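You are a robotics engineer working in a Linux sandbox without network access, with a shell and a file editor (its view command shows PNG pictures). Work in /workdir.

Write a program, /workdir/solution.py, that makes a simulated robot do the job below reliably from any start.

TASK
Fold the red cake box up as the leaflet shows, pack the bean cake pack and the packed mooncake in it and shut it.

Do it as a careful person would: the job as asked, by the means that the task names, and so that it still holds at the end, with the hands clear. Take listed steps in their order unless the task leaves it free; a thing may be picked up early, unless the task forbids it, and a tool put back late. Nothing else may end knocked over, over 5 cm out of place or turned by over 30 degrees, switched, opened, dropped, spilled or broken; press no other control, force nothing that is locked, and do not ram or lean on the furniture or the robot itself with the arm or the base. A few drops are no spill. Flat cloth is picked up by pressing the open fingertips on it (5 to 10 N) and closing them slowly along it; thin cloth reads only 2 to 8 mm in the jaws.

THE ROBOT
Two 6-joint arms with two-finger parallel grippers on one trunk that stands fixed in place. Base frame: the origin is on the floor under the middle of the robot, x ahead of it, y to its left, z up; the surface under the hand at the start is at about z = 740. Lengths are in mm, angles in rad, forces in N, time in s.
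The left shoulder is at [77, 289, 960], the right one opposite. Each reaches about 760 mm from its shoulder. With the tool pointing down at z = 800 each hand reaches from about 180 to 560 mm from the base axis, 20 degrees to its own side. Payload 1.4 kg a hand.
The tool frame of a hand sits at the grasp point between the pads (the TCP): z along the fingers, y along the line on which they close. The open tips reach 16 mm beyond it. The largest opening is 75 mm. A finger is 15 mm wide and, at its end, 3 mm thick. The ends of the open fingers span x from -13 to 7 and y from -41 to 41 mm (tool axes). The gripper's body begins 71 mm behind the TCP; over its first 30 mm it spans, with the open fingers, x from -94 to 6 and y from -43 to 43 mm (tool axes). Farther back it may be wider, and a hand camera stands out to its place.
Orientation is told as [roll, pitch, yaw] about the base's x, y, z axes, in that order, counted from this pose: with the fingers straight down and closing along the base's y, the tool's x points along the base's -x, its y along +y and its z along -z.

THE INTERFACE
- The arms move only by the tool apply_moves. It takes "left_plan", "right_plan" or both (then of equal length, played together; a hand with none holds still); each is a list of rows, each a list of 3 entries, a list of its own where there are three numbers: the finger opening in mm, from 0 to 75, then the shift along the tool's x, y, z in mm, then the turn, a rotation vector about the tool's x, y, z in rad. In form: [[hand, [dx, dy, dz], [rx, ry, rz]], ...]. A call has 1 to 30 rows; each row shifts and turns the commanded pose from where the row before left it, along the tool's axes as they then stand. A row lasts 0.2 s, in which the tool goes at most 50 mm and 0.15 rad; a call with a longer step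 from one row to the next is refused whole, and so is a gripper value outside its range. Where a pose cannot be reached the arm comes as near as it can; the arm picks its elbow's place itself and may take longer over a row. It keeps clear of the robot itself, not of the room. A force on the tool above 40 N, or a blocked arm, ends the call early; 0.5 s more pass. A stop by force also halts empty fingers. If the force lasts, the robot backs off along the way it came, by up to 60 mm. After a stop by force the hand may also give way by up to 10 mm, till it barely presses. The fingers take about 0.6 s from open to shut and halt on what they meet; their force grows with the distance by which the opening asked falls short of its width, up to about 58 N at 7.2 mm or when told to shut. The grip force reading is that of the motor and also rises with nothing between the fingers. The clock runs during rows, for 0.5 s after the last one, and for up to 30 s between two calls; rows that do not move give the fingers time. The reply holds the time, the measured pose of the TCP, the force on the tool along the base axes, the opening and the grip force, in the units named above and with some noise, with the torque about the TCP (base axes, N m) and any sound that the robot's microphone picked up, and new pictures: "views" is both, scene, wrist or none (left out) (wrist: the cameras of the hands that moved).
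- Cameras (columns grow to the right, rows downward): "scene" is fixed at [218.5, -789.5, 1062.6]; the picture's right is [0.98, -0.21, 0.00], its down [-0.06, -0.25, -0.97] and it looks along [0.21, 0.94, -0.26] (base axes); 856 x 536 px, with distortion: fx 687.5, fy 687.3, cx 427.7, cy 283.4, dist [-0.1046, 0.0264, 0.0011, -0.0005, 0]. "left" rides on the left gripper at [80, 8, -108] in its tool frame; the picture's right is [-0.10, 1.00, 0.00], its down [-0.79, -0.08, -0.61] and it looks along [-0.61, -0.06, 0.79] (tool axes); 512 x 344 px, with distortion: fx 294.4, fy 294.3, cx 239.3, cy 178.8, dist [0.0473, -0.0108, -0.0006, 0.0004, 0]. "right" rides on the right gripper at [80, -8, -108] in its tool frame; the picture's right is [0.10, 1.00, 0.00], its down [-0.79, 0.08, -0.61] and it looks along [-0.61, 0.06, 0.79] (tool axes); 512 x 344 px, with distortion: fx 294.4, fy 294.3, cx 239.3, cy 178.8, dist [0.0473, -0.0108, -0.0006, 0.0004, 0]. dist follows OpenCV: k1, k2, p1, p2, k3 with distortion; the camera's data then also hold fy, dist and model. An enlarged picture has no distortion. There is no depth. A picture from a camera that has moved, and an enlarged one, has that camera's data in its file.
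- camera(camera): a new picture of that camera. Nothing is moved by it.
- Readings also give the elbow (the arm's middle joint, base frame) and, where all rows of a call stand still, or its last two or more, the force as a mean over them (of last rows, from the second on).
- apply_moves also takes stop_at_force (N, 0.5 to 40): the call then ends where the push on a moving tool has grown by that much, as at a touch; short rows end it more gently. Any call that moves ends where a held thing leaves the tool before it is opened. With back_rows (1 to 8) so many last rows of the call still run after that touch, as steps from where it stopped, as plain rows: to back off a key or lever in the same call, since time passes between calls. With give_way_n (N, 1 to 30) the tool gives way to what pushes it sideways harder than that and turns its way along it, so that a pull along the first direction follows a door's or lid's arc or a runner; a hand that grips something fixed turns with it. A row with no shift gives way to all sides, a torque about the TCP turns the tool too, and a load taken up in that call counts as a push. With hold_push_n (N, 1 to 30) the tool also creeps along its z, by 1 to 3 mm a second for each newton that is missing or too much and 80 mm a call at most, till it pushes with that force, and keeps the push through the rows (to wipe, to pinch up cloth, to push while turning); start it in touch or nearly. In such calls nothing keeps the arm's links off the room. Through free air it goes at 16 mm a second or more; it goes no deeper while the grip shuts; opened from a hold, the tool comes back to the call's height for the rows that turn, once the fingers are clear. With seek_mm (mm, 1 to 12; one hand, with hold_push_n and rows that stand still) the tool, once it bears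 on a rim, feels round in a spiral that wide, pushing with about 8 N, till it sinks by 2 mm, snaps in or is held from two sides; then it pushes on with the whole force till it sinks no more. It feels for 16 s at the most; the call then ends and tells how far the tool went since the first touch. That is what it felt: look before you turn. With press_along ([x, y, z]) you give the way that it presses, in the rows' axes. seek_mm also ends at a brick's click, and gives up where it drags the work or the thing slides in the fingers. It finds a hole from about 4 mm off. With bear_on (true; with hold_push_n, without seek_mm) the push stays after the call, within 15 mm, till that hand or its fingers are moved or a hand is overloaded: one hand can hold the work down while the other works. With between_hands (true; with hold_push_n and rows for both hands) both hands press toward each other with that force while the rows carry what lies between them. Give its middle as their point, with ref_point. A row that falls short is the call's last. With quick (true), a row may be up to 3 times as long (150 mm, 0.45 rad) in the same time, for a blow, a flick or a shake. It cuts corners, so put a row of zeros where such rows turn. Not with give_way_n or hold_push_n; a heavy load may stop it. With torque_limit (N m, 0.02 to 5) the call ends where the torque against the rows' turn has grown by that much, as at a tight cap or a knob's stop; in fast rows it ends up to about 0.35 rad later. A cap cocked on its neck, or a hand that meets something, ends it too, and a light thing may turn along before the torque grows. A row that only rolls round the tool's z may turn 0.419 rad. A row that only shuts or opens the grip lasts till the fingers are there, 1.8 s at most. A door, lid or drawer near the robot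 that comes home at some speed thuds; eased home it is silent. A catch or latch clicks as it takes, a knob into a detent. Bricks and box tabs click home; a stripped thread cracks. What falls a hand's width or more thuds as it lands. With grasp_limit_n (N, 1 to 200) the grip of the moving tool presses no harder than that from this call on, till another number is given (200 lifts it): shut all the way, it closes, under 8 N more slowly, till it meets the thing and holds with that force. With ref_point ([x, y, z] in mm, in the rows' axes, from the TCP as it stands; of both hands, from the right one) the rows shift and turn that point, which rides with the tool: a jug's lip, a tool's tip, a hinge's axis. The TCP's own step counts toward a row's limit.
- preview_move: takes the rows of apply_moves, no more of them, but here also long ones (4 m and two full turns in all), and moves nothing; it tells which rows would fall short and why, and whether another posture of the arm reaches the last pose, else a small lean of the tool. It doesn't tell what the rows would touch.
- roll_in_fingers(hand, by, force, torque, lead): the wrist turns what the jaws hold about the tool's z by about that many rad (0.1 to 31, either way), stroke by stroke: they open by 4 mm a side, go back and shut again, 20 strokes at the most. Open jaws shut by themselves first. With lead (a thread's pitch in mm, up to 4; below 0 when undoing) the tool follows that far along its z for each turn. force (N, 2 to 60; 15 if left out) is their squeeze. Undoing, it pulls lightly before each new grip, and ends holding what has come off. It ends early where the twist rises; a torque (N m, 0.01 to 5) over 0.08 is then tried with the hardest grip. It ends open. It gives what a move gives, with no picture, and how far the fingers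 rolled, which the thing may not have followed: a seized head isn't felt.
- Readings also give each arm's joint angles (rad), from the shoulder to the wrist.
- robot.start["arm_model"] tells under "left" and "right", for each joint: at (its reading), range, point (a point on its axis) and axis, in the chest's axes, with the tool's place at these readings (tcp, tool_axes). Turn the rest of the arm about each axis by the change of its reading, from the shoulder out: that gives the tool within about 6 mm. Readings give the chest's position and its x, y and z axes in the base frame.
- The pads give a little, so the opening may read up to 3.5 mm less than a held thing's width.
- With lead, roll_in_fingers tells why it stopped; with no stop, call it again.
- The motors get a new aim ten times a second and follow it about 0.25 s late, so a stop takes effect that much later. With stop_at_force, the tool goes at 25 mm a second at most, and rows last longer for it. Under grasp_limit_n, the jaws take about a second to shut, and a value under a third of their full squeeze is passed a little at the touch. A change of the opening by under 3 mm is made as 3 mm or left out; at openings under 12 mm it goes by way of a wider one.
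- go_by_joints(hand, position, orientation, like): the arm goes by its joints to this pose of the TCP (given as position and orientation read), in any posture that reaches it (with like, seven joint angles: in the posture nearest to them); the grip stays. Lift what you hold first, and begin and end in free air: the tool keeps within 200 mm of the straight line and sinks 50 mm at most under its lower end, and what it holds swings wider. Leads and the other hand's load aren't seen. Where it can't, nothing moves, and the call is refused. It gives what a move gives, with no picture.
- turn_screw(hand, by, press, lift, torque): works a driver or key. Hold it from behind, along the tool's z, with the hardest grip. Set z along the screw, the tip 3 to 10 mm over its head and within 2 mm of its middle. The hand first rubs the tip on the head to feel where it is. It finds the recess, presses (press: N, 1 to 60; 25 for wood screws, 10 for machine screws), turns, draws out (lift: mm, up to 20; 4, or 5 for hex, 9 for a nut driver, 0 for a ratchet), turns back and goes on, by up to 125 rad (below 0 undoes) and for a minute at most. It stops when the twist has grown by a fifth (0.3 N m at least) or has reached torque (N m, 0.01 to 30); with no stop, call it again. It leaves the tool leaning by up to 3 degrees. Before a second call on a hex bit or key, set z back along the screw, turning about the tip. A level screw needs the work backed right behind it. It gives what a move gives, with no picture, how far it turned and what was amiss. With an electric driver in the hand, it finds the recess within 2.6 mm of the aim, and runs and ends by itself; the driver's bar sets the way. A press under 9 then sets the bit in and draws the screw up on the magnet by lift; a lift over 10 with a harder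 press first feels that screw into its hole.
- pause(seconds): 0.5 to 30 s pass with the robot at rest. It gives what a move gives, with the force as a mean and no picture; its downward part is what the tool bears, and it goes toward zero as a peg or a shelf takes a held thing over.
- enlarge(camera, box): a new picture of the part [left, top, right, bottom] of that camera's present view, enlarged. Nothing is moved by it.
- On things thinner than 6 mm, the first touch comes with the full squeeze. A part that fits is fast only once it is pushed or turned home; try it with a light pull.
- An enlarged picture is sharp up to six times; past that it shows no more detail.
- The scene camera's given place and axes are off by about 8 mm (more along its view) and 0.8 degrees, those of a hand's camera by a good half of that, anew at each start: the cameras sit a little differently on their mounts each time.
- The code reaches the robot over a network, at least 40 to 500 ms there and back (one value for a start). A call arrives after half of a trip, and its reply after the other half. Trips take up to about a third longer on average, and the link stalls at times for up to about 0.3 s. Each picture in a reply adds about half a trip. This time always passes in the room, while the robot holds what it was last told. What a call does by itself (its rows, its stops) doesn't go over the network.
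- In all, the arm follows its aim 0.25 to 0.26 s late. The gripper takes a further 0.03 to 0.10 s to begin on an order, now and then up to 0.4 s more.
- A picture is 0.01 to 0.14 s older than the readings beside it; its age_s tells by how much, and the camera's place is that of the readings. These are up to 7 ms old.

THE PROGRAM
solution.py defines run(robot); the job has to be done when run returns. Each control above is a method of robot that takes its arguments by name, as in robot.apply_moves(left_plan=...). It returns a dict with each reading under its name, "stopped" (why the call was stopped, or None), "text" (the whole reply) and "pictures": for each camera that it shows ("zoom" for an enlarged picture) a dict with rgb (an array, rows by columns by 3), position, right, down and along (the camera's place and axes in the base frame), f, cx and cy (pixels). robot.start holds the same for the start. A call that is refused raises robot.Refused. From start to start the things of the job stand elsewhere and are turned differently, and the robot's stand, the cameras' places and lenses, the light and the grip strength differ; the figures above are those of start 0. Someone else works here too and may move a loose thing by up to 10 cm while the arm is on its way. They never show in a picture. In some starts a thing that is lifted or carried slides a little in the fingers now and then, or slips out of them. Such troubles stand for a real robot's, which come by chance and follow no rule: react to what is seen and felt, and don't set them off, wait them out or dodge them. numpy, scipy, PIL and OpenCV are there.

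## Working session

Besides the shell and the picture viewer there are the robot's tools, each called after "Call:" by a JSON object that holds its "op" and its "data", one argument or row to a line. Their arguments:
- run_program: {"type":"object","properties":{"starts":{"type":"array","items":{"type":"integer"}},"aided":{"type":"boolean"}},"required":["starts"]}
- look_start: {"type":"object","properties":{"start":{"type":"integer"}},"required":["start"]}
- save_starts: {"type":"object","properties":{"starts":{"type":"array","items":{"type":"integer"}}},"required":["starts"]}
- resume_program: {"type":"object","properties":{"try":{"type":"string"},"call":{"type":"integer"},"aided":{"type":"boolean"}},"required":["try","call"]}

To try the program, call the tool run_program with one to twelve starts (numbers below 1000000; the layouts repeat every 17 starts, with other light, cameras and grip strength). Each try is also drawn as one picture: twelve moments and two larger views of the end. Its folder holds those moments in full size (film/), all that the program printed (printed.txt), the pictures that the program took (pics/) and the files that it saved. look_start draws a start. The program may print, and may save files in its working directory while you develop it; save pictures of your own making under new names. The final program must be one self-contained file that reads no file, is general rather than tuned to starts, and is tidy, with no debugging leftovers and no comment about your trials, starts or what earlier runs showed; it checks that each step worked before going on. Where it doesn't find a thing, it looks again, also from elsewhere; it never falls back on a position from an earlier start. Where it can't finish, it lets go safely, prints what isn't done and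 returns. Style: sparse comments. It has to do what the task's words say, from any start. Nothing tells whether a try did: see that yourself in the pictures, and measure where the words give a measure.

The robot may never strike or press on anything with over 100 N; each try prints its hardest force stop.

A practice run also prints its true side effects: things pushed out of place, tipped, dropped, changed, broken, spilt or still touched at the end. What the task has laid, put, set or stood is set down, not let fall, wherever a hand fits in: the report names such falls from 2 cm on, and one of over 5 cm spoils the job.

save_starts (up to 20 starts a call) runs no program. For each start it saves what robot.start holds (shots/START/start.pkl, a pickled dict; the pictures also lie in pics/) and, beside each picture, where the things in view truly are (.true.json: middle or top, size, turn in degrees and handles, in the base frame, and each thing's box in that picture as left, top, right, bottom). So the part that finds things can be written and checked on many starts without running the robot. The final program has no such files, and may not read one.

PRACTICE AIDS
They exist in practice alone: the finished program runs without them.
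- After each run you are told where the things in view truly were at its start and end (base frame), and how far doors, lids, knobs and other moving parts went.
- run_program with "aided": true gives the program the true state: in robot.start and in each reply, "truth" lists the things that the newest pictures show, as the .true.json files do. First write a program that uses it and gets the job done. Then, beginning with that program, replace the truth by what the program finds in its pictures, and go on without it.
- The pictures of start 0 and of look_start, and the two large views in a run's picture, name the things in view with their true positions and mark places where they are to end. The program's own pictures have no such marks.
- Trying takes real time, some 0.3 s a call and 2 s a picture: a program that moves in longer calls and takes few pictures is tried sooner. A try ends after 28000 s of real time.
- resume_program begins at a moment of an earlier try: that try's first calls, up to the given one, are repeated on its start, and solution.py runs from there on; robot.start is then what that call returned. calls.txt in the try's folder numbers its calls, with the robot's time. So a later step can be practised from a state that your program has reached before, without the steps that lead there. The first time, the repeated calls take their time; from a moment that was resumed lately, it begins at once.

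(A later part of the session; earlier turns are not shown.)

```bash
cd /workdir; cat dev/src/a_geom.py
```

```text
"""Folds the cake box, packs the bean cake pack and the mooncake in it and shuts it.

Poses are those of the fingertips in the box's frame: u from front wall to lid, v to the left, z up from the table.
Lengths are in mm, forces in N and, outside the kinematics, angles in degrees.
"""
import re

import cv2
import numpy as np
from scipy.optimize import lsq_linear
from scipy.spatial.transform import Rotation

LEFT, RIGHT = 1, -1
HAND = {LEFT: 'left', RIGHT: 'right'}
TABLE = 740.0
UP = np.array([0, 0, 1.0])
DEG = np.pi / 180
FINGERS_DOWN = np.diag([-1.0, 1, -1])


class Trouble(Exception):
    pass


def frame(rotation=np.eye(3), origin=(0, 0, 0)):
    M = np.eye(4)
    M[:3, :3], M[:3, 3] = rotation, origin
    return M


def inv(M):
    return frame(M[:3, :3].T, -M[:3, :3].T @ M[:3, 3])


def apply(M, points):
    return np.asarray(points, float) @ M[:3, :3].T + M[:3, 3]


def turn(vector):
    return cv2.Rodrigues(np.asarray(vector, float))[0]


def turn_of(R):
    return Rotation.from_matrix(R).as_rotvec()


def cos_sin(angle):
    return np.cos(angle * DEG), np.sin(angle * DEG)


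def flat(x, y, yaw, z=TABLE):
    return frame(turn(yaw * DEG * UP), [x, y, z])


def xy_yaw(M):
    return np.array([M[0, 3], M[1, 3], np.arctan2(M[1, 0], M[0, 0]) / DEG])


def pose(u, v, z, yaw=0, pitch=0, roll=0):
    return frame(Rotation.from_euler('xyz', [roll, pitch, yaw], degrees=True).as_matrix() @ FINGERS_DOWN, [u, v, z])


def sided(s, u, v, z, yaw=0, pitch=0, roll=0):
    """A pose of the left hand, mirrored for the right one."""
    return pose(u, s * v, z, s * yaw, pitch, s * roll)


def shift(M, u=0, v=0, z=0):
    return frame(origin=[u, v, z]) @ M


def between(A, B, t):
    return frame(A[:3, :3] @ turn(t * turn_of(A[:3, :3].T @ B[:3, :3])), A[:3, 3] + t * (B[:3, 3] - A[:3, 3]))


def lookup(x, xs, rows):
    return [np.interp(x, xs, column) for column in np.array(rows, float).T]


def hinges(points, axes):
    """Twists (velocity at the origin, spin) of turns about these axes, as columns."""
    axes = np.atleast_2d(axes)
    return np.vstack([np.cross(points, axes).T, axes.T])


def slides(axes):
    return np.vstack([np.transpose(axes), np.zeros((3, len(axes)))])


# ---------------------------------------------------------------- the arms

JOINTS = [0, 1, 3, 4, 5, 6]
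TIP = frame(origin=[-1, 0, 16])
STIFFNESS = np.array([80, 80, 80, 10, 10, 10.0])
LAG_UP = np.array([5, 10, 8, 7, 8, 6]) * 1e-3
LAG_DOWN = np.array([5, 16, 6, 10, 7, 7]) * 1e-3


class Arm:
    def __init__(self, start, s):
        model = start['arm_model'][HAND[s]]
        chest = frame(np.array(start['chest axes']).T, start['chest position'])
        self.zero = np.array(model['at'])[JOINTS]
        self.range = np.array(model['range'])[JOINTS]
        self.points = apply(chest, model['point'])[JOINTS]
        axes = np.array(model['axis'])[JOINTS] @ chest[:3, :3].T
        self.axes = axes / np.linalg.norm(axes, axis=1)[:, None]
        self.home = chest @ frame(Rotation.from_matrix(np.array(model['tool_axes']).T).as_matrix(), model['tcp'])

    def chain(self, q):
        """The tool's pose, and each joint's point and axis."""
        R, p, points, axes = np.eye(3), np.zeros(3), [], []
        for point, axis, angle in zip(self.points, self.axes, q - self.zero):
            points.append(R @ point + p)
            axes.append(R @ axis)
            R = R @ turn(axis * angle)
            p = points[-1] - R @ point
        return frame(R, p) @ self.home, np.array(points), np.array(axes)

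    def tool(self, q):
        return self.chain(q)[0]

    def jacobian(self, q, at=TIP):
        M, points, axes = self.chain(q)
        M = M @ at
        return M, hinges(points - M[:3, 3], axes)

    def give(self, q, force):
        """How far the joints' aims must lead for the fingertips to push with this force."""
        return self.jacobian(q)[1][:3].T @ force / 1000 / STIFFNESS

    def solve(self, goal, q, force):
        """Joints that bring the fingertips to the goal; the orientation yields at the joints' limits."""
        give = self.give(q, force)
        low = self.range[:, 0] + 0.05 - np.minimum(give, 0) + [0, 0, 0.45, 0, 0, 0]
        high = self.range[:, 1] - 0.05 - np.maximum(give, 0)
        q = np.clip(q, low, high)
        for _ in range(40):
            M, J = self.jacobian(q)
            J[3:] *= 30
            error = np.r_[goal[:3, 3] - M[:3, 3], 30 * turn_of(goal[:3, :3] @ M[:3, :3].T)]
            step = np.linalg.solve(J.T @ J + np.eye(6), J.T @ error)
            if (q + step < low).any() or (q + step > high).any():
                step = lsq_linear(np.vstack([J, np.eye(6)]), np.r_[error, np.zeros(6)], (low - q, high - q), method='bvls').x
            size = np.abs(step).max()
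            q = q + step * 0.3 / max(size, 0.3)
            if size < 2e-5:
                break
        return q, np.linalg.norm(error[:3]), np.linalg.norm(error[3:]) / 30 / DEG


# ---------------------------------------------------------------- the box

def rectangle(u0, u1, v0, v1):
    return [(u0, v0), (u1, v0), (u1, v1), (u0, v1)]


class Panel:
    """A convex piece of the blank, creased along a line through `at`, across the direction `out`."""

    def __init__(self, parent, at, out, corners):
        self.parent, self.at, self.axis = parent, np.array([*at, 0.0]), np.array([out[1], -out[0], 0.0])
        p = np.array(corners, float)
        e = np.roll(p, -1, 0) - p
        self.corners = p if np.sum(p[:, 0] * e[:, 1] - p[:, 1] * e[:, 0]) > 0 else p[::-1]
        self.edges = np.roll(self.corners, -1, 0) - self.corners
        self.normals = self.edges[:, ::-1] * [1, -1] / np.linalg.norm(self.edges, axis=1)[:, None]

    def beyond(self, points):
        return (points @ self.normals.T - (self.normals * self.corners).sum(1)).max(1)


def cut_blank():
    ear = np.array([(64.5, 85), (127, 85), (124.5, 115), (111, 140), (67.5, 140), (64.5, 137)])
    wing = np.array([(131, 77), (242.5, 77), (218.2, 133.4), (180, 133.4), (165, 124), (150, 112), (138, 98), (132, 86)])
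    tuck = [(249.5, 72), (290, 72), (299.5, 68.7), (306.7, 61.7), (309.5, 52)]
    inner = np.array([(-58.5, 163.1), (58.5, 163.1), (55.5, 227.5), (-55.5, 227.5)])
    panels = {
        'base': Panel(None, (0, 0), (1, 0), rectangle(-61.5, 61.5, -88.2, 88.2)),
        'front': Panel('base', (-61.5, 0), (-1, 0), rectangle(-129.3, -61.5, -85, 85)),
        'back': Panel('base', (61.5, 0), (1, 0), rectangle(61.5, 129.6, -85, 85)),
        'lid': Panel('back', (129.6, 0), (1, 0), rectangle(129.6, 249.5, -77, 77)),
        'tuck': Panel('lid', (249.5, 0), (1, 0), tuck + [(u, -v) for u, v in tuck[::-1]]),
    }
    for s, side in HAND.items():
        for name, parent, v, corners in (
                (' front ear', 'front', 85, ear * [-1, 1]), (' back ear', 'back', 85, ear), (' wing', 'lid', 77, wing),
                (' outer', 'base', 88.2, rectangle(-62.7, 62.7, 88.2, 156.3)),
                (' top', side + ' outer', 156.3, rectangle(-59, 59, 156.3, 163.1)), (' inner', side + ' top', 163.1, inner)):
            panels[side + name] = Panel(parent, (0, s * v), (0, s), np.array(corners) * [1, s])
    return panels


PANELS = cut_blank()
CREASES = list(PANELS)[1:]


def fold(angles, base=np.eye(4)):
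    """For each panel, the map from the flat blank's middle plane to its place."""
    F = {'base': base @ frame(origin=1.5 * UP)}
    for name in CREASES:
        panel = PANELS[name]
        R = turn(panel.axis * angles.get(name, 0) * DEG)
        F[name] = F[panel.parent] @ frame(R, panel.at - R @ panel.at)
    return F
```

```bash
cd /workdir; cat dev/src/b_see.py
```

```text
# ---------------------------------------------------------------- seeing

def rim_samples():
    """Points along the panels' edges: panel, u, v, outward normal, and whether the card is cut there."""
    rows = []
    for k, (name, panel) in enumerate(PANELS.items()):
        joined = [p for n, p in PANELS.items() if p.parent == name or n == panel.parent]
        for corner, edge, normal in zip(panel.corners, panel.edges, panel.normals):
            count = int(np.linalg.norm(edge) / 4)
            for u, v in corner + (np.arange(count)[:, None] + 0.5) / max(count, 1) * edge:
                notch = name == 'front' and abs(v) < 15 and u < -100
                tab = abs(v) > 225 and 19 < abs(u) < 46
                if not notch and not tab:
                    rows.append([k, u, v, *normal, all(p.beyond(np.array([[u, v]]) + normal)[0] > 0 for p in joined)])
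    return np.array(rows)


def face_samples():
    grid = np.mgrid[-130:310:16, -232:233:16].reshape(2, -1).T
    return np.array([[k, u, v] for k, panel in enumerate(PANELS.values()) for u, v in grid[panel.beyond(grid) < -4]])


RIM, FACE = rim_samples(), face_samples()


def depth(F, eye, rays):
    """How far each ray goes till it meets the box."""
    nearest = np.full(len(rays), np.inf)
    for name, M in F.items():
        o, d = (eye - M[:3, 3]) @ M[:3, :3], rays @ M[:3, :3]
        t = -o[2] / (d[:, 2] + 1e-12)
        hit = (t > 0) & (PANELS[name].beyond(o[:2] + t[:, None] * d[:, :2]) < 0.8)
        nearest[hit] = np.minimum(nearest, t)[hit]
    return nearest


def redness(rgb):
    return (rgb[..., 0] - rgb[..., 1]) / (rgb[..., 0] + rgb[..., 1] + 12)


def is_red(rgb):
    return (redness(rgb) > 0.25) & (rgb[..., 1] - rgb[..., 2] < 0.14 * rgb[..., 0] + 4)


def is_hand(rgb):
    return (rgb.max(-1) < 95) & (redness(rgb) < 0.22) & (rgb[..., 2] - rgb[..., 0] < 0.2 * rgb[..., 2] + 4)


class Shot:
    """A picture of a hand's camera, with the readings that go with it."""

    def __init__(self, reply, s, arm):
        picture, hand = reply['pictures'][HAND[s]], HAND[s]
        self.s, self.opening = s, reply[hand + '_opening']
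        self.rgb = cv2.GaussianBlur(picture['rgb'].astype(np.float32), (0, 0), 0.7)
        self.focal, self.centre = np.array([picture['f'], picture['fy']]), np.array([picture['cx'], picture['cy']])
        self.dist = picture['dist']
        self.q, self.load = joints(reply, s), joint_load(reply, s, arm)

    def project(self, camera, points):
        p = (points - camera[:3, 3]) @ camera[:3, :3]
        x, y = (p[..., k] / np.maximum(p[..., 2], 1e-3) for k in (0, 1))
        r = np.minimum(x * x + y * y, 2)
        k1, k2, p1, p2, k3 = self.dist
        g = 1 + r * (k1 + r * (k2 + r * k3))
        bent = [x * g + 2 * p1 * x * y + p2 * (r + 2 * x * x), y * g + 2 * p2 * x * y + p1 * (r + 2 * y * y)]
        return np.stack(bent, -1) * self.focal + self.centre

    def inside(self, pixels, margin=3):
        return ((pixels > margin) & (pixels < np.array(self.rgb.shape[1::-1]) - 1 - margin)).all(-1)

    def colours(self, pixels):
        p = np.clip(pixels, -9, 9999).astype(np.float32).reshape(len(pixels), -1, 2)
        rgb = cv2.remap(self.rgb, p[..., 0], p[..., 1], cv2.INTER_LINEAR, borderMode=cv2.BORDER_REPLICATE)
        return rgb.reshape(*pixels.shape[:-1], 3)

    def redmap(self, pixels):
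        """1 on red, -1 on anything else, 0 where the picture doesn't tell."""
        rgb = self.colours(pixels)
        return np.where(is_red(rgb), 1, np.where(is_hand(rgb), 0, -1)) * self.inside(pixels)

    def rim(self, camera, F):
        """The edges that should show: the box's outline, and cut edges in front of more card."""
        eye = camera[:3, 3]
        panel = RIM[:, 0].astype(int)
        M = np.array(list(F.values()))[panel]
        face = M[:, :3, 2] * np.sign(((eye - M[:, :3, 3]) * M[:, :3, 2]).sum(1))[:, None]
        middle = np.einsum('nij,nj->ni', M[:, :3, :2], RIM[:, 1:3]) + M[:, :3, 3]
        out = np.einsum('nij,nj->ni', M[:, :3, :2], RIM[:, 3:5])
        keep = self.inside(self.project(camera, middle), 5) & ((middle - eye) @ camera[:3, 2] > 20)
        panel, face, middle, out, cut = panel[keep], face[keep], middle[keep], out[keep], RIM[keep, 5] > 0
        distance = np.linalg.norm(middle - eye, axis=1)
        ray = (middle - eye) / distance[:, None]
        across = np.cross(ray, np.cross(face, out))
        across *= (np.sign((across * out).sum(1)) / np.linalg.norm(across, axis=1))[:, None]
        probe = across * np.maximum(3.5 / self.focal[0], 3.5 / distance)[:, None]
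        outside, within, here = depth(F, eye, np.vstack([ray + probe, ray - probe, ray])).reshape(3, -1)
        outline = np.isinf(outside) & np.isfinite(within)
        width = -3 * (ray * out).sum(1) * self.focal[0] / distance
        strip = cut & ~outline & (width > 2) & (here > distance - 4) & (outside > distance - 4)
        keep = outline | strip
        points = (middle + 1.5 * face * outline[:, None])[keep]
        pixels = self.project(camera, points)
        along = self.project(camera, points + np.cross(face, out)[keep]) - pixels
        normal = along[:, ::-1] * [1, -1] / np.linalg.norm(along, axis=1)[:, None]
        normal *= np.sign(((self.project(camera, points + across[keep]) - pixels) * normal).sum(1))[:, None]
        return panel[keep], points, pixels, normal, np.where(strip, width, 0)[keep]

    def find(self, pixels, normal, width, reach):
        """Offsets along the normals to the nearest edge of red, or to the nearest cut edge where width is given."""
        pad = 16
        steps = np.arange(-2 * np.ceil(np.max(reach)) - pad, 2 * np.ceil(np.max(reach)) + pad + 1) / 2
        rgb = self.colours(pixels[:, None] + steps[None, :, None] * normal[:, None])
        red, hand, ratio, level = is_red(rgb), is_hand(rgb), redness(rgb), rgb[..., 0] - rgb[..., 1]
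        rows, mid = np.arange(len(pixels))[:, None], np.arange(pad, len(steps) - pad)[None]
        gap = np.clip(np.round(width + 3), 6, pad - 2).astype(int)[:, None]
        strip = width[:, None] > 0

        def strength(at):
            dip = sum(ratio[rows, at + k * gap] / 2 - ratio[rows, at + k * (gap // 4)] / 2 for k in (-1, 1))
            return np.where(strip, dip, level[rows, at - 1] - level[rows, at + 1])

        before, peak, after = strength(mid - 1), strength(mid), strength(mid + 1)
        ends = (ratio[rows, mid + gap] < 0.15) & ~hand[rows, mid + gap]
        ends &= peak > 0.17 * (level[rows, mid - gap] - level[rows, mid + gap])
        dips = red[rows, mid + gap] & (peak > 0.09)
        good = red[rows, mid - gap] & np.where(strip, dips, ends) & (peak >= before) & (peak > after)
        good &= np.abs(steps[mid]) <= np.reshape(reach, (-1, 1))
        best = rows, np.where(good, np.abs(steps[mid]), 1e9).argmin(1)[:, None]
        offset = steps[best[1] + pad] + 0.25 * (before - after)[best] / ((before - 2 * peak + after)[best] - 1e-9)
        centre = len(steps) // 2
        return offset[:, 0], good.any(1), hand[:, centre - 7] | hand[:, centre + 7]


def joints(reply, s):
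    return np.array(reply[HAND[s] + '_joint angles'])[JOINTS]


def joint_load(reply, s, arm):
    wrench = np.r_[np.array(reply[HAND[s] + '_force']) / 1000, reply[HAND[s] + '_wrist_torque']]
    return -arm.jacobian(joints(reply, s), np.eye(4))[1].T @ wrench


def read_pose(reply, s):
    R = Rotation.from_euler('xyz', reply[HAND[s] + '_orientation']).as_matrix()
    return frame(R @ FINGERS_DOWN, reply[HAND[s] + '_position'])


def fingertip_pixel(brightness, near):
    corner = np.round(near).astype(int) - [40, 36]
    window = brightness[corner[1]:corner[1] + 84, corner[0]:corner[0] + 80]
    window = cv2.resize(window, None, fx=4, fy=4, interpolation=cv2.INTER_CUBIC)
    dark, light = np.percentile(window, [3, 70])
    for _ in range(2):
        labels = cv2.connectedComponents((window < (dark + light) / 2).astype(np.uint8))[1]
        y, x = np.nonzero(labels == np.bincount(labels[-1], minlength=2)[1:].argmax() + 1)
        if len(y) < 200 or y.min() < 20 or y.min() > len(window) - 30:
            raise Trouble('the fingertips do not show in the pictures')
        top, column = y.min(), x[(y >= y.min() + 4) & (y < y.min() + 12)].mean()
        strip = window[:, max(int(column) - 3, 0):int(column) + 4]
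        dark, light = np.median(strip[top + 16:top + 28]), np.median(strip[top - 20:top - 8])
    return corner + np.array([column + 0.5, top]) / 4 - 0.5


# An arm's errors: joint offsets, sag, yield under load, the offsets' local part, its foot and its camera's mount.
ARM_MEAN = np.r_[np.zeros(6), 0, 0.06, 0.02, 0.12, 0.03, 0, np.array([-1.5, -1, -0.7, -4.5, -8, -8]) * 1e-3, np.zeros(18)]
LOCAL_SD = np.array([0.1, 0.1, 0.12, 0.25, 0.25, 0.25]) * DEG
ARM_SD = np.r_[np.full(6, 2 * DEG), np.full(6, 0.05), np.array([1, 0.7, 0.7, 2, 3, 4]) * 1e-3, LOCAL_SD,
               4, 4, 4, np.full(3, 0.6 * DEG), 4, 4, 8, np.full(3, 0.6 * DEG)]
ARM = {LEFT: np.arange(36), RIGHT: np.arange(36, 72)}
BOX = np.arange(72, 78)
CREASE = {name: 78 + k for k, name in enumerate(CREASES)}


class Belief:
    """A Kalman estimate of the arms' errors, the box's place and the angles of its creases."""

    def __init__(self, start):
        self.arms = {s: Arm(start, s) for s in HAND}
        self.mounts, self.last_q = {}, {s: joints(start, s) for s in HAND}
        for s, hand in HAND.items():
            picture = start['pictures'][hand]
            axes = Rotation.from_matrix(np.array([picture[k] for k in ('right', 'down', 'along')]).T).as_matrix()
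            self.mounts[s] = inv(read_pose(start, s)) @ frame(axes, picture['position'])
        self.x = np.r_[ARM_MEAN, ARM_MEAN, np.zeros(6 + len(CREASES))]
        self.P = np.diag(np.r_[ARM_SD, ARM_SD, 20, 20, 0.2, 0.05, 0.05, 8, np.full(len(CREASES), 0.1)] ** 2)

    def __getitem__(self, crease):
        return self.x[CREASE[crease]]

    def sd(self, crease):
        return np.sqrt(self.P[CREASE[crease], CREASE[crease]])

    @property
    def place(self):
        return self.x[BOX[[0, 1, 5]]]

    def reset(self, index, mean, sd):
        self.x[index] = mean
        self.P[index, :] = self.P[:, index] = 0
        self.P[index, index] = np.square(sd)

    def expect(self, creases):
        for name, (mean, sd) in creases.items():
            self.reset(CREASE[name], mean, sd)

    def loosen(self, mm, tilt):
        """The box may have moved by about so much, and may be tilted."""
        planar, angles = BOX[[0, 1, 5]], list(CREASE.values())
        self.P[planar, planar] += np.square([mm, mm, 0.35 * mm])
        self.P[angles, angles] += (0.25 * tilt) ** 2
        self.reset(BOX[2:5], 0, [1.5 * tilt, tilt, tilt])

    def nearness(self, s, q):
        return np.exp(-np.linalg.norm(q - self.last_q[s]) / 0.8)

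    def tool(self, s, q, load=0, x=None):
        """The tool's true pose at these joint readings, and its twists by the arm's errors."""
        offset, sag, give, local, foot = (self.x if x is None else x)[ARM[s][:30]].reshape(5, 6)
        arm = self.arms[s]
        M, points, axes = arm.chain(q)
        lever = (np.cross(apply(M, [-44, 0, -100]) - points, -UP) * axes).sum(1) / 1000
        M, points, axes = arm.chain(q + offset + sag * lever + give * load + local * self.nearness(s, q))
        R, G = turn(foot[3:]), hinges(points, axes)
        twists = np.hstack([G, G * lever, G * load, G, slides(np.eye(3)), hinges(points[0], np.eye(3))])
        return frame(R, foot[:3] + points[0] - R @ points[0]) @ M, twists

    def camera(self, shot, x=None):
        x = self.x if x is None else x
        M, twists = self.tool(shot.s, shot.q, shot.load, x)
        mount = x[ARM[shot.s][30:]]
        C = M @ self.mounts[shot.s] @ frame(turn(mount[3:]), mount[:3])
        G = np.zeros((6, len(x)))
        G[:, ARM[shot.s]] = np.hstack([twists, slides(C[:3, :3].T), hinges(C[:3, 3], C[:3, :3].T)])
        return C, G

    def panels(self, x=None):
        x = self.x if x is None else x
        u, v, z, roll, pitch, yaw = x[BOX]
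        return fold({name: x[k] for name, k in CREASE.items()}, flat(u, v, yaw, TABLE + z) @ frame(turn([roll * DEG, pitch * DEG, 0])))

    def panel_twists(self, F):
        B = F['base']
        G = {'base': np.zeros((6, len(self.x)))}
        G['base'][:, BOX] = np.hstack([slides(np.eye(3)), hinges(B[:3, 3], B[:3, :3].T) * DEG])
        for name, k in CREASE.items():
            panel = PANELS[name]
            G[name] = G[panel.parent].copy()
            G[name][:, [k]] = hinges(apply(F[name], panel.at), F[name][:3, :3] @ panel.axis) * DEG
        return np.array(list(G.values()))

    def see_fingertips(self, shots):
        """Where the open fingertips stand in these pictures of one hand tells how its camera sits."""
        shot = shots[0]
        index = ARM[shot.s][30:]
        brightness = np.percentile([s.rgb.max(2) for s in shots], 80, axis=0).astype(np.float32)
        tips = np.array([[6, side * (shot.opening / 2 + 1.5), 16] for side in (-1, 1)])

        def pixels(mount):
            return shot.project(self.mounts[shot.s] @ frame(turn(mount[3:]), mount[:3]), tips).ravel()

        seen = np.concatenate([fingertip_pixel(brightness, near) for near in pixels(np.zeros(6)).reshape(2, 2)])
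        x, H = self.x, np.zeros((4, len(self.x)))
        for _ in range(4):
            H[:, index] = np.transpose([pixels(x[index] + step) - pixels(x[index]) for step in np.eye(6) * 1e-3]) * 1e3
            gain = self.P @ H.T @ np.linalg.inv(H @ self.P @ H.T + 0.7 * np.eye(4))
            x = self.x + gain @ (seen - pixels(x[index]) + H @ (x - self.x))
        self.x, self.P = x, self.P - gain @ H @ self.P

    def refine(self, shots, x, reaches):
        """Draws the model's edges onto the pictures' edges, searching less widely each round."""
        prior = np.linalg.inv(self.P)
        for limit in reaches:
            F = self.panels(x)
            twists, parts = self.panel_twists(F), []
            for shot in shots:
                C, G = self.camera(shot, x)
                panel, points, pixels, normal, width = shot.rim(C, F)
                if len(panel):
                    g = np.stack([((shot.project(C, points + e / 10) - pixels) * normal).sum(1) * 10 for e in np.eye(3)], 1)
                    J = np.einsum('ni,nij->nj', np.c_[g, np.cross(points, g)], twists[panel] - G)
                    reach = np.clip(3 * np.sqrt((J @ self.P * J).sum(1)), min(4, limit), limit)
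                    offset, found, _ = shot.find(pixels, normal, width, reach)
                    parts.append(np.c_[offset, reach, 1 + np.linalg.norm(g, axis=1), J][found])
            data = np.vstack(parts + [np.zeros((0, 3 + len(x)))])
            (offset, reach, noise), J, step = data[:, :3].T, data[:, 3:], np.zeros(len(x))
            for _ in range(6):
                weight = (1 + ((offset - J @ step) / (0.35 * reach)) ** 2) ** -2 / np.maximum(noise, reach / 3) ** 2
                information = prior + J.T @ (J * weight[:, None])
                step = np.linalg.solve(information, J.T @ (weight * offset) + prior @ (self.x - x))
            x = x + step
        return x, information

    def support(self, shots, x, names=PANELS):
        """How many of these panels' edge samples the pictures bear out, how many should show, and a score."""
        F, wanted = self.panels(x), np.array([name in names for name in PANELS])
        M = np.array(list(F.values()))[FACE[:, 0].astype(int)]
        faces = (np.einsum('nij,nj->ni', M[:, :3, :2], FACE[:, 1:]) + M[:, :3, 3])[wanted[FACE[:, 0].astype(int)]]
        hits = due = amiss = 0
        for shot in shots:
            C = self.camera(shot, x)[0]
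            panel, _, pixels, normal, width = shot.rim(C, F)
            if len(panel):
                offset, found, hidden = shot.find(pixels, normal, width, 4)
                hits += (found * np.exp(-offset ** 2 / 12))[wanted[panel]].sum()
                due += ((found | ~hidden) & wanted[panel]).sum()
            amiss += (shot.redmap(shot.project(C, faces)) < 0).sum() if len(faces) else 0
        return hits, due, hits - 0.25 * due - amiss

    def scan_crease(self, shots, x, name):
        k, sd = CREASE[name], self.sd(name)
        angles = np.arange(max(self.x[k] - 2.6 * sd, -40), min(self.x[k] + 2.6 * sd, 180), 1.5)
        trials = np.tile(x, (len(angles), 1))
        trials[:, k] = angles
        scores = [self.support(shots, trial)[2] - 0.7 * ((trial[k] - self.x[k]) / sd) ** 2 for trial in trials]
        return trials[np.argmax(scores)]

    def scan_place(self, shots, x, mm, degrees):
        """The place nearby at which the box covers red and has none around it."""
        F = self.panels(x)
        M = np.array(list(F.values()))[FACE[:, 0].astype(int)]
        faces = np.einsum('nij,nj->ni', M[:, :3, :2], FACE[:, 1:]) + M[:, :3, 3]
        M = np.array(list(F.values()))[RIM[::2, 0].astype(int)]
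        halo = np.einsum('nij,nj->ni', M[:, :3, :2], RIM[::2, 1:3] + 12 * RIM[::2, 3:5]) + M[:, :3, 3]
        views = []
        for shot in shots:
            C = self.camera(shot, x)[0]
            clear = halo[np.isinf(depth(F, C[:3, 3], halo - C[:3, 3]))]
            views.append((shot, C, np.vstack([faces[::2], clear]), np.r_[np.ones(len(faces[::2])), -np.ones(len(clear))]))
        here = best = x[BOX[[0, 1, 5]]]
        while mm > 8:
            grid = np.mgrid[-mm:mm:15j, -mm:mm:15j, 0:0:1j].reshape(3, -1).T + [*best[:2], 0]
            scores = []
            for yaw in best[2] + np.linspace(-degrees, degrees, 13):
                total = 0
                for shot, C, points, sign in views:
                    turned = apply(flat(0, 0, yaw) @ inv(flat(*here)), points)
                    total = total + np.minimum(shot.redmap(shot.project(C, turned + grid[:, None])) * sign, 0.4).sum(1)
                scores.append((total.max(), *grid[total.argmax(), :2], yaw))
            best, mm, degrees = np.array(max(scores)[1:]), mm / 4, degrees / 4
        x = x.copy()
        x[BOX[[0, 1, 5]]] = best
        return x

    def see(self, shots, search=None):
        """Takes in these pictures, if the model can be made to match them."""
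        for shot in shots:
            local, keep = ARM[shot.s][18:24], 0.85 * self.nearness(shot.s, shot.q)
            self.x[local] *= keep
            self.P[local, :] *= keep
            self.P[:, local] *= keep
            self.P[local, local] += (1 - keep ** 2) * LOCAL_SD ** 2
            self.last_q[shot.s] = shot.q
        if search:
            self.x = self.scan_place(shots, self.x, *search)
            self.reset(BOX[[0, 1, 5]], self.place, [15, 15, 5])
        unsure = [name for name in CREASES if self.sd(name) > 4]
        x, information = self.refine(shots, self.x, (28, 22, 16, 11, 7, 5, 3, 3))
        for _ in range(2 if unsure else 0):
            for name in unsure:
                x = self.scan_crease(shots, x, name)
            x, information = self.refine(shots, x, (9, 6, 4, 3, 3))
        hits, due, _ = self.support(shots, x)
        if hits < max(25, 0.5 * due):
            return False
        self.x, self.P = x, np.linalg.inv(information)
        return True
```

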